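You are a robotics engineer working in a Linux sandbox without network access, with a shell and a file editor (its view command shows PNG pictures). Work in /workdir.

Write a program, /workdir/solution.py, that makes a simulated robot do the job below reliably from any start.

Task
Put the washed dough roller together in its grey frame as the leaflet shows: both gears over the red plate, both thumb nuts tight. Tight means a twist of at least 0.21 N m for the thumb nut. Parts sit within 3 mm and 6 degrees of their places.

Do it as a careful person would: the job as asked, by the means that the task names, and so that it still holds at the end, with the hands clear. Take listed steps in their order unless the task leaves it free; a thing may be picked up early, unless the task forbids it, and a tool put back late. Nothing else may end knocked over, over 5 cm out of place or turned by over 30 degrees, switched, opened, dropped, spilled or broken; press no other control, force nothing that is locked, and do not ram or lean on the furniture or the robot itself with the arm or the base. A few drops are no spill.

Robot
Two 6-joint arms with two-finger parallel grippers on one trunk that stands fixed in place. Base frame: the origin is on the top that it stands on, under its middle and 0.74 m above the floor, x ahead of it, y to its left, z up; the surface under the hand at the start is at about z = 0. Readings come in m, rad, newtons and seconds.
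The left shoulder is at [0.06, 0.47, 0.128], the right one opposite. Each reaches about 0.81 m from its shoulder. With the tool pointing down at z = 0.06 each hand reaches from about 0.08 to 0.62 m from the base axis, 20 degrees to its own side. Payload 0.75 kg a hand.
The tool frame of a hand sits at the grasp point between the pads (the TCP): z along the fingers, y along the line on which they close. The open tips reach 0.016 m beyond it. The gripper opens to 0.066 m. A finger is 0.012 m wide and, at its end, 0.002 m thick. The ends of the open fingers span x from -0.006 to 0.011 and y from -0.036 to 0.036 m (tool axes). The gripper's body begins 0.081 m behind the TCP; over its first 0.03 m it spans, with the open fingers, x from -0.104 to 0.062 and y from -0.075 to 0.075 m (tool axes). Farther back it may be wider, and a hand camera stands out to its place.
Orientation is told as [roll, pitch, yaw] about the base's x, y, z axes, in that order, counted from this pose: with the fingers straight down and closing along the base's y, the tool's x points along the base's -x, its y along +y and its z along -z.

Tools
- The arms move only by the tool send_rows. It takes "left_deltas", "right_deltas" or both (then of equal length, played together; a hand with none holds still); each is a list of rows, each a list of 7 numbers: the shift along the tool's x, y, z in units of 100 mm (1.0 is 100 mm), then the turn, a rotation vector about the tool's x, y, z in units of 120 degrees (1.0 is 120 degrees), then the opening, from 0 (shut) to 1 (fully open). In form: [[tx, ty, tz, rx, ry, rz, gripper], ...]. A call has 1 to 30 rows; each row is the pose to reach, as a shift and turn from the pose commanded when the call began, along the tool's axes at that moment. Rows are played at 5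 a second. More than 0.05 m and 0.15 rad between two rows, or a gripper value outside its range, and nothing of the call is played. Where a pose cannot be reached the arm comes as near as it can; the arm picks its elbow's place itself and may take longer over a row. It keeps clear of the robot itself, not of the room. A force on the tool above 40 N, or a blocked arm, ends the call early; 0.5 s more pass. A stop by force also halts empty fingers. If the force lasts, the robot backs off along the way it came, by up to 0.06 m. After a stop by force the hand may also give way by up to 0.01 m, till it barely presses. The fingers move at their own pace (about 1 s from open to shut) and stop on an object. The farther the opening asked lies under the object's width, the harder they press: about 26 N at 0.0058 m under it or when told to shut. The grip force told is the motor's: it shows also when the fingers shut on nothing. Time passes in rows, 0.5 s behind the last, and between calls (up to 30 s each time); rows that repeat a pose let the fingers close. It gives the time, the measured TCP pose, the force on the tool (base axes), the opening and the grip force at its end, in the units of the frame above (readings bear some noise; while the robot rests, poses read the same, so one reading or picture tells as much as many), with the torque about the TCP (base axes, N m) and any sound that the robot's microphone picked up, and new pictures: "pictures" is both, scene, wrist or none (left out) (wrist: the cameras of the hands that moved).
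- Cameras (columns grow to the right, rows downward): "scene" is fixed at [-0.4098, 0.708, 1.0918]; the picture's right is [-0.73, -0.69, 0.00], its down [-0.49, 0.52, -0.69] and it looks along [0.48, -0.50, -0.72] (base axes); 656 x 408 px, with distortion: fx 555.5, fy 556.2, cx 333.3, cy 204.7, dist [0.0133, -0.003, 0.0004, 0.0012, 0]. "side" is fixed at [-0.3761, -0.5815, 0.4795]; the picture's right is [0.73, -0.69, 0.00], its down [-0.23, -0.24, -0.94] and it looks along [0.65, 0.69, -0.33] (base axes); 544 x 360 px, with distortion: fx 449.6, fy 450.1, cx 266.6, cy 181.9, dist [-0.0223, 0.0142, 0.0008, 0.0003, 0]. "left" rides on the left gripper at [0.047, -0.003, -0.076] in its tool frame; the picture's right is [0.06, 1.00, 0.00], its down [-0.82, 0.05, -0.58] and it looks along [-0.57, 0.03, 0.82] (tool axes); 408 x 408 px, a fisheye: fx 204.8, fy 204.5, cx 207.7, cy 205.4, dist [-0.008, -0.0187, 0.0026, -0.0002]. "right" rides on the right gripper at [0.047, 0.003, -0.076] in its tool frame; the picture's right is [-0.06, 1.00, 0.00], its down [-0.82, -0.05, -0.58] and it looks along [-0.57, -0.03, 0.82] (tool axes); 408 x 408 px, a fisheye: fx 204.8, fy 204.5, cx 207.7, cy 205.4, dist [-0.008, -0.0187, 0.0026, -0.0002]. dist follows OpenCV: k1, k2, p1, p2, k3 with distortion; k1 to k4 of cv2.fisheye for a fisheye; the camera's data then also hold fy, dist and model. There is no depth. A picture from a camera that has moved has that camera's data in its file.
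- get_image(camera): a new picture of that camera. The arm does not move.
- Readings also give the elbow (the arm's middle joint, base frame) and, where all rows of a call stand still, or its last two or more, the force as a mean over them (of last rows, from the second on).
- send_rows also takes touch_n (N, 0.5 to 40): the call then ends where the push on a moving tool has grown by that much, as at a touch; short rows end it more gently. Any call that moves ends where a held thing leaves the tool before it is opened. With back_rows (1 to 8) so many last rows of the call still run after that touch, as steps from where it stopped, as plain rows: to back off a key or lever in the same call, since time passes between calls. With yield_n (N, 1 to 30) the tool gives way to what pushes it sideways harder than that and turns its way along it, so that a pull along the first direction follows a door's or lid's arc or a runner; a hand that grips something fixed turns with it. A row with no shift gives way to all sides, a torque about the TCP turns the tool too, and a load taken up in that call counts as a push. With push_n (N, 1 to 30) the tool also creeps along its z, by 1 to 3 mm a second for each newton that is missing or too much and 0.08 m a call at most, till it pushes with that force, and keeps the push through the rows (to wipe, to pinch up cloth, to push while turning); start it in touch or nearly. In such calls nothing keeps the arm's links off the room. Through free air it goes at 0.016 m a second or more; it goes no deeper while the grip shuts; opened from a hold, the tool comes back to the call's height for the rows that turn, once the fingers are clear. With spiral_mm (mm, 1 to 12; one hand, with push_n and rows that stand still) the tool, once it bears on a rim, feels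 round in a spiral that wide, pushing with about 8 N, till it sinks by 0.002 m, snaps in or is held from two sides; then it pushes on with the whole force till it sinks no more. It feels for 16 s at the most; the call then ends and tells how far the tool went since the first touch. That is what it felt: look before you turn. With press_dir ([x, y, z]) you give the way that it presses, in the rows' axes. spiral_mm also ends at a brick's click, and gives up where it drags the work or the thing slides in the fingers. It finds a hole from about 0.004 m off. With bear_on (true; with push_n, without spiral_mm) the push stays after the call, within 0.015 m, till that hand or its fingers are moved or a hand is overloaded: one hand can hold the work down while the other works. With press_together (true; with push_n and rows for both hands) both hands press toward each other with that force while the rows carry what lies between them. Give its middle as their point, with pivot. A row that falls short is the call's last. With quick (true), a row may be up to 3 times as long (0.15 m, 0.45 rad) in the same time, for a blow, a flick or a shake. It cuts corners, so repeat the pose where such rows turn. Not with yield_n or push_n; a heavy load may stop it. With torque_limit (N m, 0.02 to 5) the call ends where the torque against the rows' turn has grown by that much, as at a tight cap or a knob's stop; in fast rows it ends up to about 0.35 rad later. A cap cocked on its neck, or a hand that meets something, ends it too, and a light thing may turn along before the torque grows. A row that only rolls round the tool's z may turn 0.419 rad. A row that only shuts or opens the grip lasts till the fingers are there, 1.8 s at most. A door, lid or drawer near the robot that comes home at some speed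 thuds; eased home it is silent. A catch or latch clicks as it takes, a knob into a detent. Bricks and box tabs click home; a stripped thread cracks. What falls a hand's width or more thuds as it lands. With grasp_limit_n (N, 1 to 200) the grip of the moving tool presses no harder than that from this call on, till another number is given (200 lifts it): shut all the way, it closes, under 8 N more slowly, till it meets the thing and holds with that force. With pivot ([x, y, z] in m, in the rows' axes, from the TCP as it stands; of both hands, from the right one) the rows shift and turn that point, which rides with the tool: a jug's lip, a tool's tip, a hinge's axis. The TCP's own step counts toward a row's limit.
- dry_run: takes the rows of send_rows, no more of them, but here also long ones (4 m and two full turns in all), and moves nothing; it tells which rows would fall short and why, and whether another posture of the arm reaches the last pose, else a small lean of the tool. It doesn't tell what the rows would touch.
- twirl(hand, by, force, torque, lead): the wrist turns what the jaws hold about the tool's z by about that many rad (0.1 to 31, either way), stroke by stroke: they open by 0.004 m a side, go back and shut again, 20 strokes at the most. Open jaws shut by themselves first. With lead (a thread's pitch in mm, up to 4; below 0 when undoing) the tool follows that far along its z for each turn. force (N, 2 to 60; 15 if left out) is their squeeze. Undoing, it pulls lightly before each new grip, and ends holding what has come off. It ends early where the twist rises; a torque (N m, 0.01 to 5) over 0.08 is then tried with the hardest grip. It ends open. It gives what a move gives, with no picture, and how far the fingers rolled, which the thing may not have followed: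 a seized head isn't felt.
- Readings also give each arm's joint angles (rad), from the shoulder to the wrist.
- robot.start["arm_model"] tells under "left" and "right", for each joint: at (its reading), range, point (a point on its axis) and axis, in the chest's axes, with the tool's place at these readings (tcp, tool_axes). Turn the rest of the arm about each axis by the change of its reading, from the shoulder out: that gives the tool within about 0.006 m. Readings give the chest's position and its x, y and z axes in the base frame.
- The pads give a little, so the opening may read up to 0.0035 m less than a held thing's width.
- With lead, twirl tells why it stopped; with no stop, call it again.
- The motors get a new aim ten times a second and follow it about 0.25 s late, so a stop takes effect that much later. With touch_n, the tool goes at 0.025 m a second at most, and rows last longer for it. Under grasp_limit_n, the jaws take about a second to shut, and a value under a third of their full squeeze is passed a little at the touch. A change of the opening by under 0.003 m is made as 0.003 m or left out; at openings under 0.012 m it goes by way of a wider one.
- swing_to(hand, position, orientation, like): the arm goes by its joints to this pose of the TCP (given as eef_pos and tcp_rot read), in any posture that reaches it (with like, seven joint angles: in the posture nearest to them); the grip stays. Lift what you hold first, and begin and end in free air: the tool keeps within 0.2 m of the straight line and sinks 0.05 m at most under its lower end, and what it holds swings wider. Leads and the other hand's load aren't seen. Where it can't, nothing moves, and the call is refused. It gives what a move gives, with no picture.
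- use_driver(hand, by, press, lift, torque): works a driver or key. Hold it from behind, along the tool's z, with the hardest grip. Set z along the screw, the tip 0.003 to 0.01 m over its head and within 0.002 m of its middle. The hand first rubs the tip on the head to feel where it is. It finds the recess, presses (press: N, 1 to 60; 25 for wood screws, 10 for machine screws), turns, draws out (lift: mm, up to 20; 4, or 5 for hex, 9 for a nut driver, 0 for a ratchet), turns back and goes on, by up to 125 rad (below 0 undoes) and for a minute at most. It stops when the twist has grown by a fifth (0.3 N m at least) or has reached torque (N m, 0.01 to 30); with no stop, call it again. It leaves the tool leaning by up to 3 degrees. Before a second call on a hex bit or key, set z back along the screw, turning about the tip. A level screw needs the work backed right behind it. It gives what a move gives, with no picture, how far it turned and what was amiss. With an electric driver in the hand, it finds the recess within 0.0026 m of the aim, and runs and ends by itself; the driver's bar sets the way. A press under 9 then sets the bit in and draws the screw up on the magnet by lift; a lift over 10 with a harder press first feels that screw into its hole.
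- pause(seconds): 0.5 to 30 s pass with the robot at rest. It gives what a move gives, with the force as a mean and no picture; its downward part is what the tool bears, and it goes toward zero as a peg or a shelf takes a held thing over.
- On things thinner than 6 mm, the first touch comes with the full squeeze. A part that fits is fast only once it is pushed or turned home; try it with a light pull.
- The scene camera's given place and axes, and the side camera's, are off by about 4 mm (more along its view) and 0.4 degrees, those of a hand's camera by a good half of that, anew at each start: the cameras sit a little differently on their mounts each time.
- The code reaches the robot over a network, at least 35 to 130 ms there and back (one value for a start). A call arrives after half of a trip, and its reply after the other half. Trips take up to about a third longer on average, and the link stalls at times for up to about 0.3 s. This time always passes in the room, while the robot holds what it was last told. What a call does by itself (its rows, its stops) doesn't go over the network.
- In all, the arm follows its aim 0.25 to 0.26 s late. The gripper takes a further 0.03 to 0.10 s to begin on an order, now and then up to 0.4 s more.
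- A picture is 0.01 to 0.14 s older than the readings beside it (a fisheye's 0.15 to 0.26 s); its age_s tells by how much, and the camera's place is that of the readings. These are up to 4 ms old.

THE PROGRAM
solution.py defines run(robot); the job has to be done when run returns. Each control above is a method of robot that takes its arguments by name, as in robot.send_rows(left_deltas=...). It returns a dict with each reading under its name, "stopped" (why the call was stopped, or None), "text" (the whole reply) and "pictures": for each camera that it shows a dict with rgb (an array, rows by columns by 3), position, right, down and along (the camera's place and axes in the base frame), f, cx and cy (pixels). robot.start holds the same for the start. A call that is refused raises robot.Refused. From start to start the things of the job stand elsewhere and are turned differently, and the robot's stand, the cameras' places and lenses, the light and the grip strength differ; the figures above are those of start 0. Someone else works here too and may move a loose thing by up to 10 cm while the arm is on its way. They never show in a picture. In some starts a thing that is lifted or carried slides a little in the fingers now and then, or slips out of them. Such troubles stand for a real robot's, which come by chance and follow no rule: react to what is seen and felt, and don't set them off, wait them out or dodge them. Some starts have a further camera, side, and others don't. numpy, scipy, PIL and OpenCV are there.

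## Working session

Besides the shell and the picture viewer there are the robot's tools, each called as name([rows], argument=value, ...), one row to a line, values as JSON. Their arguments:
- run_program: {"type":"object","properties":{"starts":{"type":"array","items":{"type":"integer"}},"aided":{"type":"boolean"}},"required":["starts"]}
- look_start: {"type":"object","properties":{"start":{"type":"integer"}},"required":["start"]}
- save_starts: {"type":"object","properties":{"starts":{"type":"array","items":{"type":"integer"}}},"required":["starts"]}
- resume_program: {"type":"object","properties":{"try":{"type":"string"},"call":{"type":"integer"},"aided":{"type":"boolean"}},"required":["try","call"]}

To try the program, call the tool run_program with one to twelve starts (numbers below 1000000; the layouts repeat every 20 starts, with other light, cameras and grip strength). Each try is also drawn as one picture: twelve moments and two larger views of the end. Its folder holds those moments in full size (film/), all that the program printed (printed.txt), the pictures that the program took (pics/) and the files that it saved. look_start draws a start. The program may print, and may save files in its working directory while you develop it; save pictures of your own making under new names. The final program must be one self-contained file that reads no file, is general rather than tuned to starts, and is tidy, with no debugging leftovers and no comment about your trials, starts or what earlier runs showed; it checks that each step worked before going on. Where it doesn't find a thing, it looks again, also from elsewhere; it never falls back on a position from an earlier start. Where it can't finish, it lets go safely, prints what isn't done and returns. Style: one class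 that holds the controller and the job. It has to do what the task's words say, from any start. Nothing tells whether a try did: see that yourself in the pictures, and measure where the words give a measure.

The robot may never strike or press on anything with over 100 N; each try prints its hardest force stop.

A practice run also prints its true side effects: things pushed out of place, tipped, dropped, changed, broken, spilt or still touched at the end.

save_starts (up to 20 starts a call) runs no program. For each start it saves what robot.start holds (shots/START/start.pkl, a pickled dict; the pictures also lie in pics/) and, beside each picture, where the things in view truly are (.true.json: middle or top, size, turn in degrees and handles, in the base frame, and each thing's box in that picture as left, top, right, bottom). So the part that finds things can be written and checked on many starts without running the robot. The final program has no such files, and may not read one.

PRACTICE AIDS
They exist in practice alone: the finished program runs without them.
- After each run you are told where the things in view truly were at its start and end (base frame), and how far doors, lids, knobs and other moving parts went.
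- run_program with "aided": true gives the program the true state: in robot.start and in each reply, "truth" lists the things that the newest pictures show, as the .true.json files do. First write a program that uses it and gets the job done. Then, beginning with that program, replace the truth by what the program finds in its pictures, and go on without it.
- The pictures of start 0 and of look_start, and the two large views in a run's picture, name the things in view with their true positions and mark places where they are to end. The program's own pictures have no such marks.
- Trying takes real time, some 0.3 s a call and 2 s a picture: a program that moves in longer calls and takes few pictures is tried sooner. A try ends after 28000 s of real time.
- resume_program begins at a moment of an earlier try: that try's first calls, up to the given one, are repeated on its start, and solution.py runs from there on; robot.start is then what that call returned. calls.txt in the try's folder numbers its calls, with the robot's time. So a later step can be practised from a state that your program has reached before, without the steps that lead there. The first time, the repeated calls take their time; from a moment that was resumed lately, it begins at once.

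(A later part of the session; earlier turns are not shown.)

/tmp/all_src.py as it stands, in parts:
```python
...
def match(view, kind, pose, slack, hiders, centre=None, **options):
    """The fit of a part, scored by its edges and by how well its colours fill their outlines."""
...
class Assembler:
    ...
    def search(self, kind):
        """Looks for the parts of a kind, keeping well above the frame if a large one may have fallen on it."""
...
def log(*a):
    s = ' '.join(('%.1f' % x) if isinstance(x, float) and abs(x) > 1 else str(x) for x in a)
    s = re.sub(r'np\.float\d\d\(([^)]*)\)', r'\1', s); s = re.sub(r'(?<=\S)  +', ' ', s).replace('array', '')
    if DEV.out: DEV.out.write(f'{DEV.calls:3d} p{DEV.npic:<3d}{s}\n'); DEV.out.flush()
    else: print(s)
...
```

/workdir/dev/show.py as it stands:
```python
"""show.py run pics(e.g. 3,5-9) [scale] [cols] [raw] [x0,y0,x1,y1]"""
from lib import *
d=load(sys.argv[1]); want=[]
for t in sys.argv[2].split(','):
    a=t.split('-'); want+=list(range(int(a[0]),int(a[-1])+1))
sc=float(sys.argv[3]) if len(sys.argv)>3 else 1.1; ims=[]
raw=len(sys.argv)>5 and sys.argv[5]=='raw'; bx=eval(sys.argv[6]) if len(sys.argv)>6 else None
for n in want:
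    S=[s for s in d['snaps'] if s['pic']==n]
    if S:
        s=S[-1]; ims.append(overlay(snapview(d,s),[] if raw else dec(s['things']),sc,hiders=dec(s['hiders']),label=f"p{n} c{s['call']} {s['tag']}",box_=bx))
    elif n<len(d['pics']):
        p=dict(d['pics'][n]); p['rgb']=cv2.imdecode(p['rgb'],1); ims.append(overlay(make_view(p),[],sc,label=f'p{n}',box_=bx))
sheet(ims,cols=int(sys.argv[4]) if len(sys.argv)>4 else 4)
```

run_program(starts=[136,137,138,139,140,141,142,143,144,145,146,147])

```text
start 136: the program ran to its end; ended at 1076 s after 677 calls; force stops 0; side effects: none; picture: runs/028_start136/film.png
truly, at the start (base frame, m): lower bearing block middle [0.383, -0.365, 0.009], turned 101.0 degrees; lower bearing block middle [0.176, -0.245, 0.009], turned -5.0 degrees; middle bearing block middle [0.087, 0.026, 0.021], turned -26.0 degrees; middle bearing block middle [0.368, -0.097, 0.021], turned -87.0 degrees; upper bearing block middle [0.202, -0.151, 0.019], turned 171.0 degrees; upper bearing block middle [0.079, -0.133, 0.019], turned -24.0 degrees; handwheel roller middle [0.135, 0.246, 0.036], turned -91.0 degrees; plain roller middle [0.225, 0.253, 0.036], turned -91.0 degrees; dough chute middle [0.335, 0.206, 0.017], turned 61.0 degrees; dough chute middle [0.477, -0.267, 0.017], turned -27.0 degrees; bridge bar middle [0.365, 0.033, 0.006], turned -93.0 degrees; thumb nut middle [0.466, 0.306, 0.008], turned 150.0 degrees; thumb nut middle [0.339, -0.164, 0.008], turned 33.0 degrees; dough roller leaflet middle [0.523, 0.038, 0.133], turned -89.0 degrees; roller rest middle [0.18, 0.259, 0.02], turned -91.0 degrees
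truly, at the end (base frame, m): lower bearing block middle [0.22, 0.085, 0.039], turned -90.0 degrees; lower bearing block middle [0.22, -0.045, 0.039], turned -90.0 degrees; middle bearing block middle [0.22, 0.085, 0.069], turned -90.0 degrees; middle bearing block middle [0.22, -0.045, 0.069], turned 90.0 degrees; upper bearing block middle [0.22, -0.045, 0.108], turned -90.0 degrees; upper bearing block middle [0.22, 0.085, 0.108], turned 90.0 degrees; handwheel roller middle [0.22, 0.005, 0.048], turned -90.0 degrees; plain roller middle [0.22, 0.014, 0.089], turned -90.0 degrees; dough chute middle [0.273, 0.02, 0.063], turned -90.0 degrees; dough chute middle [0.167, 0.02, 0.063], turned -90.0 degrees; bridge bar middle [0.219, 0.021, 0.134], turned 90.0 degrees; thumb nut middle [0.193, 0.085, 0.148], turned 10.0 degrees; thumb nut middle [0.247, -0.045, 0.148], turned -163.0 degrees; roller rest middle [0.18, 0.259, 0.02], turned -91.0 degrees
calls 677 pics 78 cpu 91

start 137: the program ran to its end; ended at 1072 s after 659 calls; force stops 0; side effects: none; picture: runs/028_start137/film.png
truly, at the start (base frame, m): lower bearing block middle [0.094, -0.059, 0.009], turned 155.0 degrees; lower bearing block middle [0.253, -0.35, 0.009], turned -124.0 degrees; middle bearing block middle [0.403, -0.393, 0.021], turned 141.0 degrees; middle bearing block middle [0.292, -0.407, 0.021], turned -86.0 degrees; upper bearing block middle [0.394, -0.231, 0.019], turned 105.0 degrees; upper bearing block middle [0.509, -0.325, 0.019], turned 180.0 degrees; handwheel roller middle [0.142, 0.249, 0.036], turned -116.0 degrees; plain roller middle [0.226, 0.217, 0.036], turned -116.0 degrees; dough chute middle [0.468, 0.383, 0.017], turned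 -117.0 degrees; dough chute middle [0.187, -0.219, 0.017], turned 173.0 degrees; bridge bar middle [0.414, -0.019, 0.006], turned 81.0 degrees; thumb nut middle [0.456, 0.258, 0.008], turned 19.0 degrees; thumb nut middle [0.335, -0.319, 0.008], turned -7.0 degrees; roller rest middle [0.188, 0.243, 0.02], turned -116.0 degrees
truly, at the end (base frame, m): lower bearing block middle [0.27, 0.035, 0.039], turned 90.0 degrees; lower bearing block middle [0.27, -0.095, 0.039], turned 90.0 degrees; middle bearing block middle [0.27, 0.035, 0.069], turned 90.0 degrees; middle bearing block middle [0.27, -0.095, 0.069], turned -90.0 degrees; upper bearing block middle [0.27, -0.095, 0.108], turned 90.0 degrees; upper bearing block middle [0.27, 0.035, 0.108], turned 90.0 degrees; handwheel roller middle [0.271, -0.044, 0.048], turned -90.0 degrees; plain roller middle [0.271, -0.037, 0.089], turned -90.0 degrees; dough chute middle [0.217, -0.03, 0.063], turned 90.0 degrees; dough chute middle [0.323, -0.03, 0.063], turned -90.0 degrees; bridge bar middle [0.27, -0.031, 0.134], turned 90.0 degrees; thumb nut middle [0.243, 0.035, 0.148], turned 22.0 degrees; thumb nut middle [0.297, -0.095, 0.148], turned -167.0 degrees; roller rest middle [0.188, 0.243, 0.02], turned -116.0 degrees
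calls 659 pics 75 cpu 78

start 138: the program ran to its end; ended at 1013 s after 627 calls; force stops 0; side effects: none; picture: runs/028_start138/film.png
truly, at the start (base frame, m): lower bearing block middle [0.405, -0.291, 0.009], turned -140.0 degrees; lower bearing block middle [0.35, -0.363, 0.009], turned 95.0 degrees; middle bearing block middle [0.166, 0.082, 0.021], turned 29.0 degrees; middle bearing block middle [0.137, -0.046, 0.021], turned -59.0 degrees; upper bearing block middle [0.422, 0.087, 0.019], turned 133.0 degrees; upper bearing block middle [0.539, -0.413, 0.019], turned -167.0 degrees; handwheel roller middle [0.185, 0.251, 0.036], turned -118.0 degrees; plain roller middle [0.268, 0.216, 0.036], turned -118.0 degrees; dough chute middle [0.345, -0.222, 0.017], turned 178.0 degrees; dough chute middle [0.443, -0.43, 0.017], turned 90.0 degrees; bridge bar middle [0.467, -0.03, 0.006], turned -90.0 degrees; thumb nut middle [0.387, 0.204, 0.008], turned -159.0 degrees; thumb nut middle [0.209, -0.275, 0.008], turned 157.0 degrees; roller rest middle [0.23, 0.243, 0.02], turned -118.0 degrees
truly, at the end (base frame, m): lower bearing block middle [0.32, 0.035, 0.039], turned 90.0 degrees; lower bearing block middle [0.32, -0.095, 0.039], turned 90.0 degrees; middle bearing block middle [0.32, 0.035, 0.069], turned 90.0 degrees; middle bearing block middle [0.319, -0.095, 0.069], turned -90.0 degrees; upper bearing block middle [0.32, 0.035, 0.108], turned -90.0 degrees; upper bearing block middle [0.32, -0.095, 0.108], turned -90.0 degrees; handwheel roller middle [0.32, -0.045, 0.048], turned -90.0 degrees; plain roller middle [0.32, -0.036, 0.089], turned -90.0 degrees; dough chute middle [0.267, -0.03, 0.063], turned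 90.0 degrees; dough chute middle [0.373, -0.03, 0.063], turned 90.0 degrees; bridge bar middle [0.321, -0.031, 0.134], turned -90.0 degrees; thumb nut middle [0.293, 0.035, 0.148], turned 173.0 degrees; thumb nut middle [0.347, -0.095, 0.148], turned -41.0 degrees; roller rest middle [0.23, 0.243, 0.02], turned -118.0 degrees
calls 627 pics 81 cpu 85

start 139: the program ran to its end; ended at 1111 s after 678 calls; force stops 0; side effects: none; picture: runs/028_start139/film.png
truly, at the start (base frame, m): lower bearing block middle [0.2, 0.069, 0.009], turned -68.0 degrees; lower bearing block middle [0.537, -0.312, 0.009], turned 65.0 degrees; middle bearing block middle [0.474, -0.147, 0.021], turned 56.0 degrees; middle bearing block middle [0.132, -0.144, 0.021], turned -71.0 degrees; upper bearing block middle [0.413, -0.178, 0.019], turned 82.0 degrees; upper bearing block middle [0.496, -0.224, 0.019], turned 30.0 degrees; handwheel roller middle [0.197, 0.316, 0.036], turned -108.0 degrees; plain roller middle [0.285, 0.296, 0.036], turned -108.0 degrees; dough chute middle [0.486, 0.302, 0.017], turned -93.0 degrees; dough chute middle [0.333, -0.296, 0.017], turned 124.0 degrees; bridge bar middle [0.467, 0.02, 0.006], turned -90.0 degrees; thumb nut middle [0.494, 0.155, 0.008], turned 165.0 degrees; thumb nut middle [0.343, -0.15, 0.008], turned -30.0 degrees; roller rest middle [0.244, 0.316, 0.02], turned -108.0 degrees; dough roller leaflet middle [0.634, 0.02, 0.133], turned -90.0 degrees
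truly, at the end (base frame, m): lower bearing block middle [0.32, 0.085, 0.039], turned 90.0 degrees; lower bearing block middle [0.32, -0.045, 0.039], turned 90.0 degrees; middle bearing block middle [0.32, 0.085, 0.069], turned -90.0 degrees; middle bearing block middle [0.321, -0.045, 0.069], turned 90.0 degrees; upper bearing block middle [0.32, 0.085, 0.108], turned 90.0 degrees; upper bearing block middle [0.32, -0.045, 0.108], turned -90.0 degrees; handwheel roller middle [0.32, 0.006, 0.048], turned -90.0 degrees; plain roller middle [0.32, 0.014, 0.089], turned -90.0 degrees; dough chute middle [0.373, 0.02, 0.063], turned -90.0 degrees; dough chute middle [0.267, 0.02, 0.063], turned -90.0 degrees; bridge bar middle [0.32, 0.02, 0.134], turned -90.0 degrees; thumb nut middle [0.293, 0.085, 0.148], turned 112.0 degrees; thumb nut middle [0.347, -0.045, 0.148], turned -143.0 degrees; roller rest middle [0.246, 0.315, 0.02], turned -108.0 degrees
calls 678 pics 83 cpu 97

start 140: the program ran to its end; ended at 1067 s after 647 calls; force stops 0; side effects: none; picture: runs/028_start140/film.png
truly, at the start (base frame, m): lower bearing block middle [0.151, 0.135, 0.009], turned 105.0 degrees; lower bearing block middle [0.443, -0.132, 0.009], turned 74.0 degrees; middle bearing block middle [0.109, -0.023, 0.021], turned -29.0 degrees; middle bearing block middle [0.127, -0.113, 0.021], turned 94.0 degrees; upper bearing block middle [0.138, 0.071, 0.019], turned 54.0 degrees; upper bearing block middle [0.512, -0.27, 0.019], turned 116.0 degrees; handwheel roller middle [0.142, 0.269, 0.036], turned -76.0 degrees; plain roller middle [0.227, 0.299, 0.036], turned -76.0 degrees; dough chute middle [0.396, 0.149, 0.017], turned -129.0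 degrees; dough chute middle [0.35, -0.195, 0.017], turned -93.0 degrees; bridge bar middle [0.412, -0.015, 0.006], turned -87.0 degrees; thumb nut middle [0.599, 0.288, 0.008], turned 32.0 degrees; thumb nut middle [0.188, -0.162, 0.008], turned 17.0 degrees; roller rest middle [0.181, 0.294, 0.02], turned -76.0 degrees; dough roller leaflet middle [0.577, 0.006, 0.133], turned -90.0 degrees
truly, at the end (base frame, m): lower bearing block middle [0.27, 0.085, 0.039], turned -90.0 degrees; lower bearing block middle [0.27, -0.045, 0.039], turned 90.0 degrees; middle bearing block middle [0.27, 0.085, 0.069], turned -90.0 degrees; middle bearing block middle [0.27, -0.045, 0.069], turned 90.0 degrees; upper bearing block middle [0.27, 0.085, 0.108], turned -90.0 degrees; upper bearing block middle [0.27, -0.045, 0.108], turned 90.0 degrees; handwheel roller middle [0.27, 0.005, 0.048], turned -90.0 degrees; plain roller middle [0.27, 0.014, 0.089], turned -90.0 degrees; dough chute middle [0.217, 0.02, 0.063], turned 90.0 degrees; dough chute middle [0.323, 0.02, 0.063], turned -90.0 degrees; bridge bar middle [0.271, 0.021, 0.134], turned -90.0 degrees; thumb nut middle [0.243, 0.085, 0.148], turned -32.0 degrees; thumb nut middle [0.297, -0.045, 0.148], turned -175.0 degrees; roller rest middle [0.181, 0.294, 0.02], turned -76.0 degrees
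calls 647 pics 77 cpu 90

start 141: the program ran to its end; ended at 1436 s after 812 calls; force stops 0; side effects: none; picture: runs/028_start141/film.png
truly, at the start (base frame, m): lower bearing block middle [0.429, -0.408, 0.009], turned 68.0 degrees; lower bearing block middle [0.437, -0.259, 0.009], turned -22.0 degrees; middle bearing block middle [0.213, 0.01, 0.021], turned -27.0 degrees; middle bearing block middle [0.158, -0.122, 0.021], turned 82.0 degrees; upper bearing block middle [0.203, -0.24, 0.019], turned -141.0 degrees; upper bearing block middle [0.373, -0.267, 0.019], turned 29.0 degrees; handwheel roller middle [0.32, 0.164, 0.036], turned -91.0 degrees; plain roller middle [0.41, 0.17, 0.036], turned -92.0 degrees; dough chute middle [0.52, 0.22, 0.017], turned 25.0 degrees; dough chute middle [0.336, -0.372, 0.017], turned 3.0 degrees; bridge bar middle [0.453, -0.03, 0.006], turned -86.0 degrees; thumb nut middle [0.654, 0.224, 0.008], turned -63.0 degrees; thumb nut middle [0.24, -0.344, 0.008], turned 150.0 degrees; roller rest middle [0.365, 0.177, 0.02], turned -91.0 degrees
truly, at the end (base frame, m): lower bearing block middle [0.32, -0.145, 0.039], turned -90.0 degrees; lower bearing block middle [0.32, -0.015, 0.039], turned 90.0 degrees; middle bearing block middle [0.32, -0.015, 0.069], turned 90.0 degrees; middle bearing block middle [0.32, -0.145, 0.069], turned 90.0 degrees; upper bearing block middle [0.32, -0.145, 0.108], turned -90.0 degrees; upper bearing block middle [0.32, -0.015, 0.108], turned -90.0 degrees; handwheel roller middle [0.32, -0.094, 0.048], turned -90.0 degrees; plain roller middle [0.32, -0.086, 0.089], turned -90.0 degrees; dough chute middle [0.267, -0.08, 0.063], turned 90.0 degrees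; dough chute middle [0.373, -0.08, 0.063], turned -90.0 degrees; bridge bar middle [0.32, -0.08, 0.134], turned -90.0 degrees; thumb nut middle [0.293, -0.015, 0.148], turned -172.0 degrees; thumb nut middle [0.347, -0.145, 0.148], turned -27.0 degrees; roller rest middle [0.365, 0.177, 0.02], turned -92.0 degrees
calls 812 pics 106 cpu 120

start 142: the program ran to its end; ended at 1153 s after 689 calls; force stops 0; side effects: none; picture: runs/028_start142/film.png
truly, at the start (base frame, m): lower bearing block middle [0.352, -0.111, 0.009], turned 27.0 degrees; lower bearing block middle [0.245, -0.1, 0.009], turned -8.0 degrees; middle bearing block middle [0.088, -0.039, 0.021], turned -107.0 degrees; middle bearing block middle [0.411, -0.106, 0.021], turned -154.0 degrees; upper bearing block middle [0.266, -0.247, 0.019], turned -35.0 degrees; upper bearing block middle [0.358, -0.189, 0.019], turned -81.0 degrees; handwheel roller middle [0.215, 0.35, 0.036], turned -93.0 degrees; plain roller middle [0.305, 0.354, 0.036], turned -93.0 degrees; dough chute middle [0.439, 0.259, 0.017], turned 62.0 degrees; dough chute middle [0.485, -0.132, 0.017], turned -96.0 degrees; bridge bar middle [0.468, 0.103, 0.006], turned 87.0 degrees; thumb nut middle [0.585, 0.378, 0.008], turned 162.0 degrees; thumb nut middle [0.431, -0.032, 0.008], turned 71.0 degrees; roller rest middle [0.259, 0.362, 0.02], turned -93.0 degrees; dough roller leaflet middle [0.631, 0.064, 0.133], turned -90.0 degrees
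truly, at the end (base frame, m): lower bearing block middle [0.32, 0.005, 0.039], turned 90.0 degrees; lower bearing block middle [0.32, 0.135, 0.039], turned -90.0 degrees; middle bearing block middle [0.32, 0.135, 0.069], turned -90.0 degrees; middle bearing block middle [0.32, 0.005, 0.069], turned 90.0 degrees; upper bearing block middle [0.321, 0.135, 0.108], turned -90.0 degrees; upper bearing block middle [0.32, 0.005, 0.108], turned 90.0 degrees; handwheel roller middle [0.32, 0.055, 0.048], turned -90.0 degrees; plain roller middle [0.32, 0.064, 0.089], turned -90.0 degrees; dough chute middle [0.373, 0.07, 0.063], turned -90.0 degrees; dough chute middle [0.267, 0.07, 0.063], turned -90.0 degrees; bridge bar middle [0.32, 0.07, 0.134], turned -90.0 degrees; thumb nut middle [0.293, 0.135, 0.148], turned 167.0 degrees; thumb nut middle [0.347, 0.005, 0.148], turned 45.0 degrees; roller rest middle [0.26, 0.362, 0.02], turned -93.0 degrees
calls 689 pics 81 cpu 85

start 143: the program ran to its end; ended at 1346 s after 850 calls; force stops 0; side effects: none; picture: runs/028_start143/film.png
truly, at the start (base frame, m): lower bearing block middle [0.313, -0.215, 0.009], turned 159.0 degrees; lower bearing block middle [0.277, -0.104, 0.009], turned 33.0 degrees; middle bearing block middle [0.166, -0.255, 0.021], turned 127.0 degrees; middle bearing block middle [0.465, -0.201, 0.021], turned -140.0 degrees; upper bearing block middle [0.031, -0.115, 0.019], turned 81.0 degrees; upper bearing block middle [0.44, -0.324, 0.019], turned -35.0 degrees; handwheel roller middle [0.245, 0.337, 0.036], turned -86.0 degrees; plain roller middle [0.334, 0.352, 0.036], turned -86.0 degrees; dough chute middle [0.54, 0.402, 0.017], turned 51.0 degrees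; dough chute middle [0.366, -0.122, 0.017], turned -94.0 degrees; bridge bar middle [0.356, 0.033, 0.006], turned -95.0 degrees; thumb nut middle [0.057, 0.344, 0.008], turned -13.0 degrees; thumb nut middle [0.247, -0.235, 0.008], turned 80.0 degrees; dough roller leaflet middle [0.523, 0.071, 0.133], turned -88.0 degrees; roller rest middle [0.288, 0.355, 0.02], turned -86.0 degrees
truly, at the end (base frame, m): lower bearing block middle [0.22, 0.005, 0.039], turned 90.0 degrees; lower bearing block middle [0.22, 0.135, 0.039], turned -90.0 degrees; middle bearing block middle [0.22, 0.005, 0.069], turned -90.0 degrees; middle bearing block middle [0.22, 0.135, 0.069], turned -90.0 degrees; upper bearing block middle [0.22, 0.135, 0.108], turned 90.0 degrees; upper bearing block middle [0.22, 0.005, 0.108], turned 90.0 degrees; handwheel roller middle [0.22, 0.055, 0.048], turned -90.0 degrees; plain roller middle [0.221, 0.064, 0.089], turned -90.0 degrees; dough chute middle [0.273, 0.07, 0.063], turned -90.0 degrees; dough chute middle [0.167, 0.07, 0.063], turned 89.0 degrees; bridge bar middle [0.221, 0.069, 0.134], turned -90.0 degrees; thumb nut middle [0.193, 0.135, 0.148], turned -167.0 degrees; thumb nut middle [0.247, 0.005, 0.148], turned -35.0 degrees; roller rest middle [0.288, 0.355, 0.02], turned -86.0 degrees
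calls 850 pics 96 cpu 121

start 144: the program ran to its end; ended at 1078 s after 652 calls; force stops 0; side effects: none; picture: runs/028_start144/film.png
truly, at the start (base frame, m): lower bearing block middle [0.488, -0.216, 0.009], turned -167.0 degrees; lower bearing block middle [0.428, -0.063, 0.009], turned 136.0 degrees; middle bearing block middle [0.298, -0.106, 0.021], turned 111.0 degrees; middle bearing block middle [0.171, -0.063, 0.021], turned 45.0 degrees; upper bearing block middle [0.095, -0.135, 0.019], turned -59.0 degrees; upper bearing block middle [0.446, -0.156, 0.019], turned -102.0 degrees; handwheel roller middle [0.283, 0.366, 0.036], turned -90.0 degrees; plain roller middle [0.373, 0.375, 0.036], turned -90.0 degrees; dough chute middle [0.55, 0.451, 0.017], turned 69.0 degrees; dough chute middle [0.465, -0.323, 0.017], turned -117.0 degrees; bridge bar middle [0.452, 0.062, 0.006], turned -92.0 degrees; thumb nut middle [0.149, 0.242, 0.008], turned -83.0 degrees; thumb nut middle [0.564, -0.159, 0.008], turned -35.0 degrees; dough roller leaflet middle [0.631, 0.105, 0.133], turned -91.0 degrees; roller rest middle [0.327, 0.381, 0.02], turned -90.0 degrees
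truly, at the end (base frame, m): lower bearing block middle [0.32, 0.005, 0.039], turned 90.0 degrees; lower bearing block middle [0.321, 0.135, 0.039], turned -90.0 degrees; middle bearing block middle [0.32, 0.005, 0.069], turned 90.0 degrees; middle bearing block middle [0.32, 0.135, 0.069], turned -90.0 degrees; upper bearing block middle [0.32, 0.135, 0.108], turned 90.0 degrees; upper bearing block middle [0.32, 0.005, 0.108], turned -90.0 degrees; handwheel roller middle [0.321, 0.055, 0.048], turned -90.0 degrees; plain roller middle [0.32, 0.064, 0.089], turned -90.0 degrees; dough chute middle [0.373, 0.07, 0.063], turned -90.0 degrees; dough chute middle [0.267, 0.07, 0.063], turned 91.0 degrees; bridge bar middle [0.32, 0.069, 0.134], turned -90.0 degrees; thumb nut middle [0.293, 0.135, 0.148], turned -88.0 degrees; thumb nut middle [0.347, 0.005, 0.148], turned -74.0 degrees; roller rest middle [0.328, 0.381, 0.02], turned -90.0 degrees
calls 652 pics 79 cpu 84

start 145: the program ran to its end; ended at 1073 s after 644 calls; force stops 0; side effects: none; picture: runs/028_start145/film.png
truly, at the start (base frame, m): lower bearing block middle [0.23, -0.327, 0.009], turned 158.0 degrees; lower bearing block middle [0.464, -0.49, 0.009], turned -113.0 degrees; middle bearing block middle [0.463, -0.402, 0.021], turned -66.0 degrees; middle bearing block middle [0.194, -0.188, 0.021], turned -125.0 degrees; upper bearing block middle [0.552, -0.362, 0.019], turned -59.0 degrees; upper bearing block middle [0.373, -0.406, 0.019], turned 140.0 degrees; handwheel roller middle [0.163, 0.159, 0.036], turned -89.0 degrees; plain roller middle [0.253, 0.168, 0.036], turned -89.0 degrees; dough chute middle [0.516, 0.231, 0.017], turned -38.0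 degrees; dough chute middle [0.369, -0.302, 0.017], turned 163.0 degrees; bridge bar middle [0.461, -0.034, 0.006], turned -89.0 degrees; thumb nut middle [0.461, 0.139, 0.008], turned 4.0 degrees; thumb nut middle [0.133, -0.287, 0.008], turned -146.0 degrees; roller rest middle [0.207, 0.174, 0.02], turned -89.0 degrees
truly, at the end (base frame, m): lower bearing block middle [0.32, -0.015, 0.039], turned 90.0 degrees; lower bearing block middle [0.32, -0.145, 0.039], turned 90.0 degrees; middle bearing block middle [0.32, -0.145, 0.069], turned -90.0 degrees; middle bearing block middle [0.32, -0.015, 0.069], turned -90.0 degrees; upper bearing block middle [0.32, -0.145, 0.108], turned 90.0 degrees; upper bearing block middle [0.32, -0.015, 0.108], turned -90.0 degrees; handwheel roller middle [0.32, -0.095, 0.048], turned -90.0 degrees; plain roller middle [0.32, -0.085, 0.089], turned -90.0 degrees; dough chute middle [0.267, -0.08, 0.063], turned -90.0 degrees; dough chute middle [0.373, -0.081, 0.063], turned 90.0 degrees; bridge bar middle [0.32, -0.079, 0.134], turned -90.0 degrees; thumb nut middle [0.293, -0.015, 0.148], turned 43.0 degrees; thumb nut middle [0.347, -0.145, 0.148], turned 29.0 degrees; roller rest middle [0.207, 0.174, 0.02], turned -89.0 degrees
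calls 644 pics 80 cpu 94

start 146: the program ran to its end; ended at 1060 s after 635 calls; force stops 0; side effects: none; picture: runs/028_start146/film.png
truly, at the start (base frame, m): lower bearing block middle [0.545, -0.216, 0.009], turned -102.0 degrees; lower bearing block middle [0.429, -0.181, 0.009], turned -144.0 degrees; middle bearing block middle [0.29, -0.11, 0.021], turned 128.0 degrees; middle bearing block middle [0.16, 0.083, 0.021], turned -41.0 degrees; upper bearing block middle [0.214, -0.084, 0.019], turned 46.0 degrees; upper bearing block middle [0.55, -0.297, 0.019], turned 37.0 degrees; handwheel roller middle [0.269, 0.346, 0.036], turned -68.0 degrees; plain roller middle [0.349, 0.388, 0.036], turned -68.0 degrees; dough chute middle [0.522, 0.35, 0.017], turned 115.0 degrees; dough chute middle [0.277, -0.217, 0.017], turned 71.0 degrees; bridge bar middle [0.458, 0.164, 0.006], turned -102.0 degrees; thumb nut middle [0.504, 0.489, 0.008], turned 16.0 degrees; thumb nut middle [0.368, -0.214, 0.008], turned -148.0 degrees; dough roller leaflet middle [0.634, 0.07, 0.133], turned -90.0 degrees; roller rest middle [0.305, 0.376, 0.02], turned -68.0 degrees
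truly, at the end (base frame, m): lower bearing block middle [0.32, 0.005, 0.039], turned -90.0 degrees; lower bearing block middle [0.32, 0.135, 0.039], turned -90.0 degrees; middle bearing block middle [0.32, 0.005, 0.069], turned 90.0 degrees; middle bearing block middle [0.32, 0.135, 0.069], turned 90.0 degrees; upper bearing block middle [0.32, 0.135, 0.108], turned -90.0 degrees; upper bearing block middle [0.32, 0.005, 0.108], turned 90.0 degrees; handwheel roller middle [0.32, 0.055, 0.048], turned -90.0 degrees; plain roller middle [0.321, 0.064, 0.089], turned -90.0 degrees; dough chute middle [0.373, 0.07, 0.063], turned 91.0 degrees; dough chute middle [0.267, 0.07, 0.063], turned -90.0 degrees; bridge bar middle [0.319, 0.071, 0.134], turned 90.0 degrees; thumb nut middle [0.293, 0.135, 0.148], turned 16.0 degrees; thumb nut middle [0.347, 0.005, 0.148], turned 74.0 degrees; roller rest middle [0.305, 0.376, 0.02], turned -68.0 degrees
calls 635 pics 75 cpu 72

start 147: the program ran to its end; ended at 1147 s after 676 calls; force stops 0; side effects: none; picture: runs/028_start147/film.png
truly, at the start (base frame, m): lower bearing block middle [0.199, 0.103, 0.009], turned 121.0 degrees; lower bearing block middle [0.173, -0.054, 0.009], turned 27.0 degrees; middle bearing block middle [0.415, -0.209, 0.021], turned -71.0 degrees; middle bearing block middle [0.431, -0.352, 0.021], turned 172.0 degrees; upper bearing block middle [0.358, 0.147, 0.019], turned 25.0 degrees; upper bearing block middle [0.635, -0.249, 0.019], turned 36.0 degrees; handwheel roller middle [0.329, 0.341, 0.036], turned -126.0 degrees; plain roller middle [0.407, 0.295, 0.036], turned -126.0 degrees; dough chute middle [0.448, 0.14, 0.017], turned 180.0 degrees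; dough chute middle [0.318, -0.298, 0.017], turned -77.0 degrees; bridge bar middle [0.456, 0.018, 0.006], turned -87.0 degrees; thumb nut middle [0.58, 0.316, 0.008], turned 82.0 degrees; thumb nut middle [0.2, -0.141, 0.008], turned 66.0 degrees; roller rest middle [0.374, 0.327, 0.02], turned -126.0 degrees; dough roller leaflet middle [0.62, 0.026, 0.133], turned -90.0 degrees
truly, at the end (base frame, m): lower bearing block middle [0.32, 0.085, 0.039], turned -90.0 degrees; lower bearing block middle [0.32, -0.045, 0.039], turned -90.0 degrees; middle bearing block middle [0.32, 0.085, 0.069], turned 90.0 degrees; middle bearing block middle [0.32, -0.045, 0.069], turned 90.0 degrees; upper bearing block middle [0.32, 0.085, 0.108], turned 90.0 degrees; upper bearing block middle [0.32, -0.045, 0.108], turned -90.0 degrees; handwheel roller middle [0.321, 0.005, 0.048], turned -90.0 degrees; plain roller middle [0.32, 0.014, 0.089], turned -90.0 degrees; dough chute middle [0.373, 0.02, 0.063], turned 90.0 degrees; dough chute middle [0.267, 0.02, 0.063], turned 90.0 degrees; bridge bar middle [0.32, 0.02, 0.134], turned -90.0 degrees; thumb nut middle [0.293, 0.085, 0.148], turned 20.0 degrees; thumb nut middle [0.347, -0.045, 0.148], turned -126.0 degrees; roller rest middle [0.375, 0.326, 0.02], turned -126.0 degrees
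calls 676 pics 84 cpu 93
```

```bash
cd /workdir; python dev/sum.py 028 12 | cut -c1-160; grep -h screwed runs/028*/log.txt | awk '{print $4}' | sort -n | tr '\n' ' '; grep -c PLAN runs/028*/log.txt | cut -d: -f2 | tr '\n' ' '; rm -rf dev/src_028; cp -r src dev/src_028
```

```text
028_start136
 43 p19   unlist lower bearing block [ 375.8 -370.8] 0.38 0.0 0.11 <lower bearing>
 66 p24   close look 0.83 [ 2.7 12.3 0. -0. 0. -0.4] z 1.8 <lower bearing>
293 p63   seated [ 0.2 -1.4 -2.1 -0. 0. -0.1] <dough chute>
666 p75   screwed 0.37 base 0.06 h -2.7 strained 0.48 <thumb nut>
028_start137

028_start138
 65 p23   unlist lower bearing block [ 404. -292.2] 0.51 0.75 0.49 <lower bearing>
 67 p24   unlist lower bearing block [ 388.4 -300.9] 0.28 0.0 0.08 <lower bearing>
266 p58   close look 0.81 [-1.2 8.1 -0. 0. 0. 0.3] z -2.5 <dough chute>
345 p71   close look 0.79 [-0.7 7.1 -0. 0. 0. 4.2] z -2.4 <thumb nut>
028_start139
146 p36 ! no grip [ 0.2 0. 1.2 0.1 -0.2 0.1] <middle bearing>
152 p38   unlist middle bearing block [ 479.3 -144. ] 0.34 0.02 0.1 <middle bearing>
028_start140
 72 p23 STOP send_rows stopped in row 5 (left hand): the held thing left the tool; the commanded pose is now the measured one at [ 152.5 138.1 65.3] w <lower be
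 72 p23 SLIP lower bearing block [ 153.6 132.3 43.7] <lower bearing>
283 p58   held 0.8 0.98 0.59 [-0.3 0. 3.9 0.5 0.9 -0.6] w 2.9 <dough chute>
028_start141
126 p32   held 0.73 0.45 0.94 [ 1. 0.1 7.8 -0.5 4.2 0.1] w 39.2 <handwheel roller>
170 p37   seated [-0. -0.4 -3.8 -0.1 0.1 0.3] <middle bearing>
175 p38   check middle bearing block 0.78 0.77 0.78 0.75 [ 0.3 0.5 3.3 0. 0.2 -0.2] <middle bearing>
177 p39   check middle bearing block 0.79 0.72 0.79 0.73 [ 0.5 0.5 4. 0.1 0.7 -0. ] <middle bearing>
179 p40   check middle bearing block 0.77 0.5 0.61 0.5 [-0.1 0.7 3.3 0.2 0.6 -0.7] <middle bearing>
179 p40 ! rework handwheel roller <middle bearing>
207 p43   unlist middle bearing block [ 211.5 5.5] 0.23 0.0 0.07 <middle bearing>
216 p44 STOP send_rows stopped in row 5 (left hand): the held thing left the tool; the commanded pose is now the measured one at [ 143.7 53.9 79.9] w  <middle b
216 p44 SLIP middle bearing block [ 137.8 42. 42.1] <middle bearing>
263 p53   held 0.71 0.45 0.95 [ 3.5 0.1 7.8 0.2 -0.1 -0.2] w 39.2 <plain roller>
333 p62   seated [-0.3 -0.8 -5.8 -0.7 0.5 0.3] <upper bearing>
338 p63   check upper bearing block 0.83 0.8 0.82 0.8 [-0.3 -0.1 5.4 0.6 1.4 0.4] <upper bearing>
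028_start142
513 p73   held 0.8 0.89 0.88 [ -2. 0.4 -0.9 -0.1 -17.4 -0.2] w 28.7 <thumb nut>
524 p75   close look 0.82 [-8.6 2.7 0. -0. 0. 8.1] z 0.5 <thumb nut>
028_start143
 99 p29   held 0.73 0.54 0.95 [ 0.5 0.1 4.7 -0.3 2.9 0. ] w 39.2 <handwheel roller>
139 p35   held 0.76 0.88 0.82 [-0.2 0.1 3.6 -0.1 -2.4 0.1] w 21.9 <middle bearing>
252 p51   seated [-0.3 -0.1 -5.2 -0. 0.3 -0.1] <upper bearing>
257 p52   check upper bearing block 0.79 0.75 0.79 0.79 [ 0.2 0.2 5.3 0.8 1.4 -0.4] <upper bearing>
259 p53   check upper bearing block 0.74 0.84 0.74 0.61 [-0.8 0.6 4.9 1.1 1.7 -0.3] <upper bearing>
261 p54   check upper bearing block 0.78 0.82 0.73 0.57 [-0.5 -0.1 5.1 0.3 1.4 -0.1] <upper bearing>
261 p54 ! rework plain roller <upper bearing>
367 p69 ! put aside True False <dough chute>
388 p73   held 0.72 0.99 0.63 [ 3.1 0.1 4.9 -0.1 1.1 0.2] w 2.8 <dough chute>
414 p77   entered [ -1. 4. -28.5 1.8 0.5 -0.1] entry 28.0 <bridge bar>
418 p78   entered [ 1. 0.1 -28.9 1.3 0.3 0.1] entry 28.0 <bridge bar>
423 p79   entered [ -1.9 3.8 -27.3 1.8 0.5 -0.2] entry 28.0 <bridge bar>
028_start144
188 p43   seated [-0.6 -0.1 -2.6 0.5 0.1 -0. ] <middle bearing>
573 p76 STOP send_rows stopped in row 6 (right hand): the held thing left the tool; the commanded pose is now the measured one at [ 344.6 1.3 176.2] w <thumb nu
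639 p76   screwed 0.29 base 0.06 h 2.8 strained 1.5 <thumb nut>
028_start145
164 p40   unlist middle bearing block [ 189.5 -189. ] 0.26 0.0 0.08 <middle bearing>
164 p40 NO PLAN middle bearing block 0 [] [25] <middle bearing>
028_start146

028_start147
521 p78   entered [ -0.6 -0. -15.4 -1.1 0.9 -0.2] entry 16.0 <thumb nut>
529 p80   entered [ -0.5 1.1 -15.9 -1. 0.8 0.2] entry 16.0 <thumb nut>
0.29 0.295 0.296 0.297 0.3 0.301 0.308 0.318 0.32 0.33 0.334 0.35 0.353 0.357 0.357 0.361 0.362 0.371 0.374 0.385 0.4 0.407 0.41 0.423 14 13 15 16 14 18 15 17 14 16 13 15 
```

```bash
cd /workdir; awk '$1>=500' runs/028_start144/log.txt | cut -c1-150 | sed -E 's/([0-9]\.[0-9]{3})[0-9]+/\1/g' | head -70; echo; awk '$1>=355 && $1<=450' runs/028_start143/log.txt | cut -c1-130 | grep -v CHECK | head -70
```

```text
502 p74   settle 5 [-1.4 -1.5 -2.8 -0.5 0.5 -0. ]
504 p74   gripped 28.5 [-1.4 -1.5 -2.8 -0.5 0.5 -0. ]
506 p75   held 0.8 0.93 0.82 [ 0.6 -0. -1.5 -0.2 -1. 0. ] w 28.5
507 p75 CHECKPOINT set_in cpu 79 clock 868
508 p76   held 0.78 0.93 0.77 [ 0.1 0.1 -0.1 0.3 0.3 -0.2] w 28.5
508 p76   frame 0.75 0.17 [-1.1 0.5 -1.9 -0.1 0. -0.1]
517 p76   settle 8 [ 0.2 0.1 1.8 -0.3 -0.2 0.2]
518 p76   entered [ -0.1 -0.2 -10.5 -0.1 0.1 0.1] entry 16.0
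526 p76   settle 4 [-0.3 -0.3 -2.8 0.8 -0.2 0.1]
534 p76   settle 3 [ 0.4 -0.4 1. 0.4 0. 0.1]
545 p76   settle 0 [-0.1 -0.3 -1.1 0.3 0.4 -0. ]
556 p76   settle 0 [ 0.2 -0.6 0.9 0.9 0.1 0.3]
570 p76   settle 3 [-0.1 -0.5 -0.7 0.4 0.4 1.2]
573 p76 STOP send_rows stopped in row 6 (right hand): the held thing left the tool; the commanded pose is now the measured one at [ 344.6 1.3 176.2] w
579 p76   settle 2 [ 0.3 0.2 0. 0.4 0.2 -0.1]
594 p76   settle 4 [-0.1 0.1 0.7 0.3 0.1 0.3]
606 p76   settle 1 [-0.2 0.3 -0.3 0.5 0.3 0.5]
621 p76   settle 4 [ 0.7 0.8 -1.2 0.7 0.1 0.8]
629 p76   rise 0.059 h 3.1 w 29.0 q -1.1
633 p76   rise 0.083 h 2.9 w 29.0 q -0.18
634 p76   rise 0.131 h 2.9 w 29.0 q -0.13
635 p76   rise 0.185 h 2.9 w 29.0 q -0.07
636 p76   rise 0.114 h 2.9 w 28.8 q -0.01
638 p76   rise 0.226 h 2.8 w 26.9 q 0.35
639 p76   rise 0.29 h 2.8 w 26.9 q 0.4
639 p76   screwed 0.29 base 0.068 h 2.8 strained 1.5
644 p77   frame 0.67 0.42 [-0.4 -0.2 -2.2 0. -0. -0.1]
644 p77   check thumb nut 0.76 0.86 0.76 1.0 [-0.3 0.1 0.5 1. 0.3 0. ]
647 p78   frame 0.75 0.37 [-1.8 -0.6 2.5 0.7 0.1 -0. ]
647 p78   check dough chute 0.78 0.98 0.78 0.8 [-0.2 -1.4 0.5 -0.9 0.3 0.8]
651 p79   frame 0.76 0.43 [ 0.5 -0.8 -0. -0.4 -0.1 0. ]
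651 p79   check dough chute 0.78 0.97 0.78 1.0 [ 0.2 0.4 0.2 0.1 0.1 0.2]

356 p67   frame 0.78 0.46 [ 0.4 0.1 -0.7 -0.2 0. 0.2]
356 p67   check dough chute 0.77 0.98 0.77 1.0 [ 0.2 0.2 0.7 -0.3 -0.1 -0.3]
356 p67 PLAN dough chute right from [ 363.4 -119.9 -0. ] to [ 0. -53.] via None cost 2.2=0.3+1.9+0.0 tilt 20 drop 0.0
360 p68   close look 0.72 [ 0.7 -0.3 0. 0. -0. -0.3] z -0.3
363 p68   settle 1 [ 0.6 1.1 0.2 0.1 -0.3 -0.3]
365 p68   gripped 2.8 [ 0.7 1.1 0.3 0.1 -0.3 -0.2]
367 p69   held 0.73 0.98 0.65 [-0.7 -0.2 1.1 0.5 1.8 0. ] w 2.8
367 p69 ! put aside True False
369 p70   held 0.78 0.98 0.64 [-0.2 -0. 1. -0.6 0.1 0.1] w 2.8
371 p70   set down [-1.3 -1.8 -0.1 -0.5 0.4 0.2]
374 p70 PLAN dough chute left from [ 100. -140. 0.] to [ 0. -53.] via None cost 1.3=0.7+0.7+0.0 tilt 30 drop 0.0
378 p71   close look 0.73 [ 3.8 3.6 -0. -0. 0. -0.2] z -2.8
381 p71   settle 1 [ 0.1 1. -1.2 0.1 0.1 0. ]
383 p71   gripped 2.8 [-0.2 2. -1.4 0.5 0.1 -0.1]
385 p72   held 0.78 0.98 0.64 [-0.3 0.3 -0.8 -0.1 1. -0.1] w 2.8
385 p72   route short by 4.9 ends [1.0, 6.4] gap 5.4
388 p73   held 0.72 0.99 0.63 [ 3.1 0.1 4.9 -0.1 1.1 0.2] w 2.8
388 p73   frame 0.74 0.34 [-0.1 0.6 -0.8 0.1 -0.2 -0.1]
389 p73   settle 0 [ 0.1 -0.3 1.2 -0.1 -0. -0. ]
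390 p73   entered [ 0.5 -0.3 -1.4 0.2 -0.2 0.1] entry 12.7
391 p73   pressed 0.0 [-0.2 -0.1 -0.8 0.2 0.2 0.2] F -16.8
391 p73   seated [-0.2 -0.1 -0.8 0.2 0.2 0.2]
396 p74   frame 0.76 0.42 [-0.5 2.3 0.2 0.3 0. 0.2]
396 p74   check dough chute 0.74 0.97 0.74 1.0 [ 0. -0.1 0.4 0. -0.3 -0.7]
396 p74 PLAN bridge bar left from [ 355.2 35.3 0. ] to [ 0. 0.] via None cost 5.3=4.6+0.7+0.0 tilt 30 drop 0.0
399 p75   close look 0.74 [ 1.7 -0.9 0. 0. -0. -0. ] z -0.4
402 p75   settle 1 [ 0.1 -0.6 0.4 0. -0.1 -0.1]
404 p75   gripped 27.5 [ 0.5 -0.2 0.3 0. -0.1 -0.1]
406 p76   held 0.82 0.7 0.6 [ 0. 0.3 0. 0.1 -0.2 -0. ] w 27.5
408 p77   held 0.83 0.83 0.6 [ 0. -0. -0. -0.1 0. 0. ] w 27.5
408 p77   frame 0.76 0.04 [-0.4 0.7 -1.2 0.1 0.5 -0. ]
413 p77   settle 4 [ 0. -0.4 1. -0.2 0.4 0. ]
414 p77   entered [ -1. 4. -28.5 1.8 0.5 -0.1] entry 28.0
416 p78   held 0.82 0.83 0.6 [-0. -0. -0.3 0.2 0.9 0. ] w 27.5
416 p78   frame 0.8 0.05 [-0.1 0.5 -2.4 -0.1 0.2 0.2]
417 p78   settle 0 [ 0.3 -0.1 0.1 -0.1 0.3 -0. ]
418 p78   entered [ 1. 0.1 -28.9 1.3 0.3 0.1] entry 28.0
420 p79   held 0.81 0.83 0.59 [ 0.2 0. -0.8 -0.3 1.2 0.2] w 27.5
420 p79   frame 0.84 0.03 [-2.6 1.5 0. -0.1 0.6 0.4]
422 p79   settle 1 [-0.5 -0.2 1.5 0.3 -0.2 0.1]
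423 p79   entered [ -1.9 3.8 -27.3 1.8 0.5 -0.2] entry 28.0
425 p80   held 0.81 0.84 0.59 [ 0. -0.1 -0.2 0.3 0.8 -0. ] w 27.5
425 p80   frame 0.81 0.03 [-1.6 0.9 -1.1 -0.1 0.2 -0.1]
427 p80   settle 1 [-0.6 -0.5 -0.2 0. -0.2 0. ]
428 p80   entered [ 0. -0.2 -17. -0. -0. 0.1] entry 28.0
430 p80   pressed 0.0 [-0.2 0.8 -0.5 0.5 0.1 0.2] F 9.5
430 p80   seated [-0.2 0.8 -0.5 0.5 0.1 0.2]
435 p81   frame 0.73 0.3 [-0. 0.1 -0.6 0.1 -0.1 -0.1]
435 p81   check bridge bar 0.79 0.96 0.79 0.56 [ 0.3 1. 0.4 -0.1 -0.3 -0.4]
435 p81 PLAN thumb nut right from [ 245.7 -232.5 -0. ] to [ 65. 27.] via None cost 2.8=0.0+2.8+0.0 tilt 0 drop 0.0
439 p82   close look 0.8 [ 0.2 -0.4 -0. -0. -0. 4.2] z -2.0
442 p82   settle 1 [ 0.1 0.6 0.8 0.5 -0.3 0.1]
444 p82   gripped 26.9 [-0.4 0.5 0.8 0.5 -0.2 0.1]
446 p83   held 0.76 0.88 0.77 [-0.2 -0.3 -1.7 -0.5 0.4 0.2] w 26.9
449 p84   held 0.76 0.91 0.72 [ 0.2 0.1 -0.3 0.3 1.1 0.1] w 26.9
449 p84   frame 0.7 0.19 [-1.6 0. 3.5 -0.2 0.5 0.1]
```

```bash
cd /workdir; grep -l crack runs/*/log.txt; cat > dev/t57.py <<'EOF'
import glob,re,collections,sys
rows=collections.defaultdict(list)
for f in sorted(glob.glob('/workdir/runs/02[1-9]*/log.txt')+glob.glob('/workdir/runs/0[3-9]*/log.txt')):
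    cur=None
    for l in open(f):
        b=l[8:].strip()
        if b.startswith('PLAN') and 'room' not in b:
            cur=dict(f=f.split('/')[-2],tilt=int(re.search(r'tilt (\d+)',b)[1]),arm='left' if ' left ' in b else 'right',n=0,shown=[],ok=False,fr=None); rows[' '.join(b.split()[1:3])].append(cur)
        elif cur and b.startswith('frame 0'): cur['fr']=float(b.split()[2])
        elif cur and b.startswith('entered'): cur['n']+=1; cur['shown'].append(cur['fr'])
        elif cur and re.match('seated|screwed',b): cur['ok']=True
for k,L in rows.items():
    L=[c for c in L if c['n']]
    print(k,sorted(collections.Counter((c['n'] if c['ok'] else -c['n']) for c in L).items()))
for k in sys.argv[1:]:
    print(sorted((c['shown'][0],c['tilt'],c['arm'][0],c['n']) for c in rows[k] if c['n']))
EOF
python dev/t57.py 'bridge bar' 'thumb nut'; cd dev; python show.py 028_start143 77,79,84 1 3
```

```text
thumb nut [(1, 41), (2, 7), (4, 1)]
lower bearing [(1, 78)]
handwheel roller [(1, 32)]
middle bearing [(1, 60), (2, 3), (3, 1)]
plain roller [(1, 32)]
upper bearing [(1, 60)]
dough chute [(1, 48)]
bridge bar [(1, 21), (2, 2), (4, 1)]
[(0.01, 20, 'r', 1), (0.01, 20, 'r', 2), (0.02, 20, 'r', 2), (0.03, 0, 'l', 1), (0.04, 0, 'l', 1), (0.04, 30, 'l', 1), (0.04, 30, 'l', 4), (0.04, 40, 'l', 1), (0.06, 0, 'r', 1), (0.07, 0, 'l', 1), (0.07, 0, 'l', 1), (0.07, 0, 'l', 1), (0.08, 30, 'l', 1), (0.09, 20, 'l', 1), (0.1, 10, 'l', 1), (0.1, 10, 'r', 1), (0.1, 20, 'l', 1), (0.1, 20, 'l', 1), (0.11, 10, 'r', 1), (0.12, 20, 'l', 1), (0.14, 30, 'r', 1), (0.15, 20, 'r', 1), (0.15, 30, 'r', 1), (0.16, 30, 'r', 1)]
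[(0.1, 6, 'l', 2), (0.11, 6, 'l', 1), (0.11, 6, 'l', 1), (0.12, 6, 'l', 1), (0.12, 6, 'l', 1), (0.13, 6, 'l', 1), (0.13, 6, 'l', 1), (0.13, 6, 'l', 2), (0.15, 0, 'l', 1), (0.15, 0, 'l', 1), (0.16, 0, 'l', 1), (0.16, 0, 'l', 1), (0.16, 0, 'r', 1), (0.16, 0, 'r', 1), (0.16, 0, 'r', 1), (0.16, 0, 'r', 2), (0.16, 0, 'r', 4), (0.17, 0, 'l', 1), (0.17, 0, 'l', 1), (0.17, 0, 'l', 1), (0.17, 0, 'l', 1), (0.17, 0, 'l', 1), (0.17, 0, 'l', 1), (0.17, 0, 'l', 1), (0.17, 0, 'l', 1), (0.17, 0, 'l', 2), (0.17, 0, 'r', 1), (0.17, 0, 'r', 1), (0.17, 0, 'r', 1), (0.17, 6, 'r', 1), (0.18, 0, 'l', 1), (0.18, 0, 'l', 1), (0.18, 0, 'l', 1), (0.18, 0, 'l', 1), (0.18, 0, 'l', 2), (0.18, 0, 'r', 1), (0.18, 0, 'r', 1), (0.18, 0, 'r', 1), (0.18, 2, 'l', 2), (0.19, 0, 'l', 1), (0.19, 0, 'r', 1), (0.19, 0, 'r', 2), (0.2, 0, 'l', 1), (0.2, 0, 'r', 1), (0.2, 0, 'r', 1), (0.22, 6, 'r', 1), (0.22, 6, 'r', 1), (0.23, 0, 'r', 1), (0.23, 6, 'r', 1)]
```

View /workdir/v/a.png

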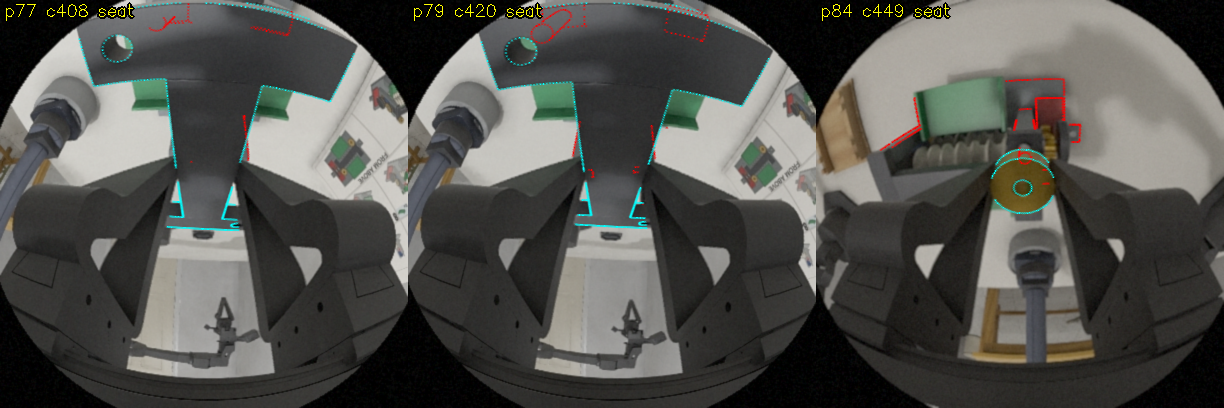

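```bash
cd /workdir; for f in runs/*/log.txt; do awk -v f=$(basename $(dirname $f)) '/DROP/{d=1} /PLAN/{p=$0} /SLIP/{ if(!d){ sub(/.*from/,"",p); sub(/ to.*/,"",p); s=$0; sub(/.*SLIP/,"",s); print f, s, "from", p}; d=0}' $f; done | sort -u -k2 | sort | cut -c1-130
```

```text
013_start2  the part has slipped out of the fingers thumb nut [ 325.8 13.1 142.5] from  [426.5 -32.7 0.1]
014_start34  middle bearing block [ 229.2 58.2 129.2] from  [ 140. 0. 0.]
015_start76  dough chute [ 470.1 -273.3 49. ] from  [ 468.7 -261.6 0.4]
017_start101  lower bearing block [ 434.2 -242.9 93.7] from  [ 435.9 -261.3 0. ]
017_start102  middle bearing block [340.5 -30.3 168.1] from  [ 407.9 -108.1 0. ]
017_start110  middle bearing block [ 171.8 -156.4 133.1] from  [ 77.4 -194.7 0. ]
018_start101  lower bearing block [ 355.4 -454.1 44.6] from  [ 354.4 -453.5 0. ]
018_start101  lower bearing block [ 94.8 128.7 61.9] from  [317.9 -16.7 48.9]
018_start114  lower bearing block [339.6 -50.1 153.2] from  [ 382.9 -110.4 0. ]
018_start115  bridge bar [322.2 -33.7 177.9] from  [462.3 -45.2 0. ]
018_start118  plain roller [ 296.7 145.5 216.1] from  [ 268.6 222.6 36. ]
018_start119  middle bearing block [214. -71.8 133.5] from  [ 142.1 -145.3 0. ]
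019_start10  handwheel roller [ 188.1 71.7 180.4] from  [ 146.9 148.5 36. ]
019_start5  middle bearing block [ 174.5 -182.1 37.1] from  [ 175.7 -181.5 0. ]
019_start5  thumb nut [141.9 -65.7 57.1] from  [144. -66.9 15. ]
019_start9  lower bearing block [ 119.3 -208.6 46.4] from  [ 114.2 -207.1 0. ]
019_start9  thumb nut [ 105.5 104.2 72.5] from  [ 171.6 44.7 0. ]
021_start10  plain roller [271.5 -15.7 216.7] from 
022_start3  plain roller [ 285.3 132.6 185.8] from 
023_start9  thumb nut [ 151.4 78. 154.6] from 
023_start9  thumb nut [ 61.6 -84.4 215.6] from  [ 96. -106.9 15. ]
024_start12  lower bearing block [ 141. 5.5 42.3] from  [ 140. 0. 0.]
025_start12  lower bearing block [266.8 -51.3 160.5] from  [ 183.1 -152.9 0. ]
027_start10  upper bearing block [ 135.6 -167.4 45.9] from  [ 135.1 -166.6 0. ]
027_start10  upper bearing block [200.1 -36.2 149.9] from  [120. -60. 0.]
027_start4  handwheel roller [ 286.1 378.1 80.4] from  [ 284.5 379.3 36. ]
027_start4  upper bearing block [ 271.1 34.1 43.3] from  [ 290.6 51.9 32.2]
027_start9  middle bearing block [ 146.3 -141.4 43.5] from  [ 145.4 -141.3 0. ]
028_start140  lower bearing block [ 153.6 132.3 43.7] from  [ 154.5 134.7 0. ]
028_start141  bridge bar [452.3 -31.9 47.4] from  [452.2 -32.9 -0. ]
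028_start141  middle bearing block [ 137.8 42. 42.1] from  [ 136.8 43.3 0. ]
```

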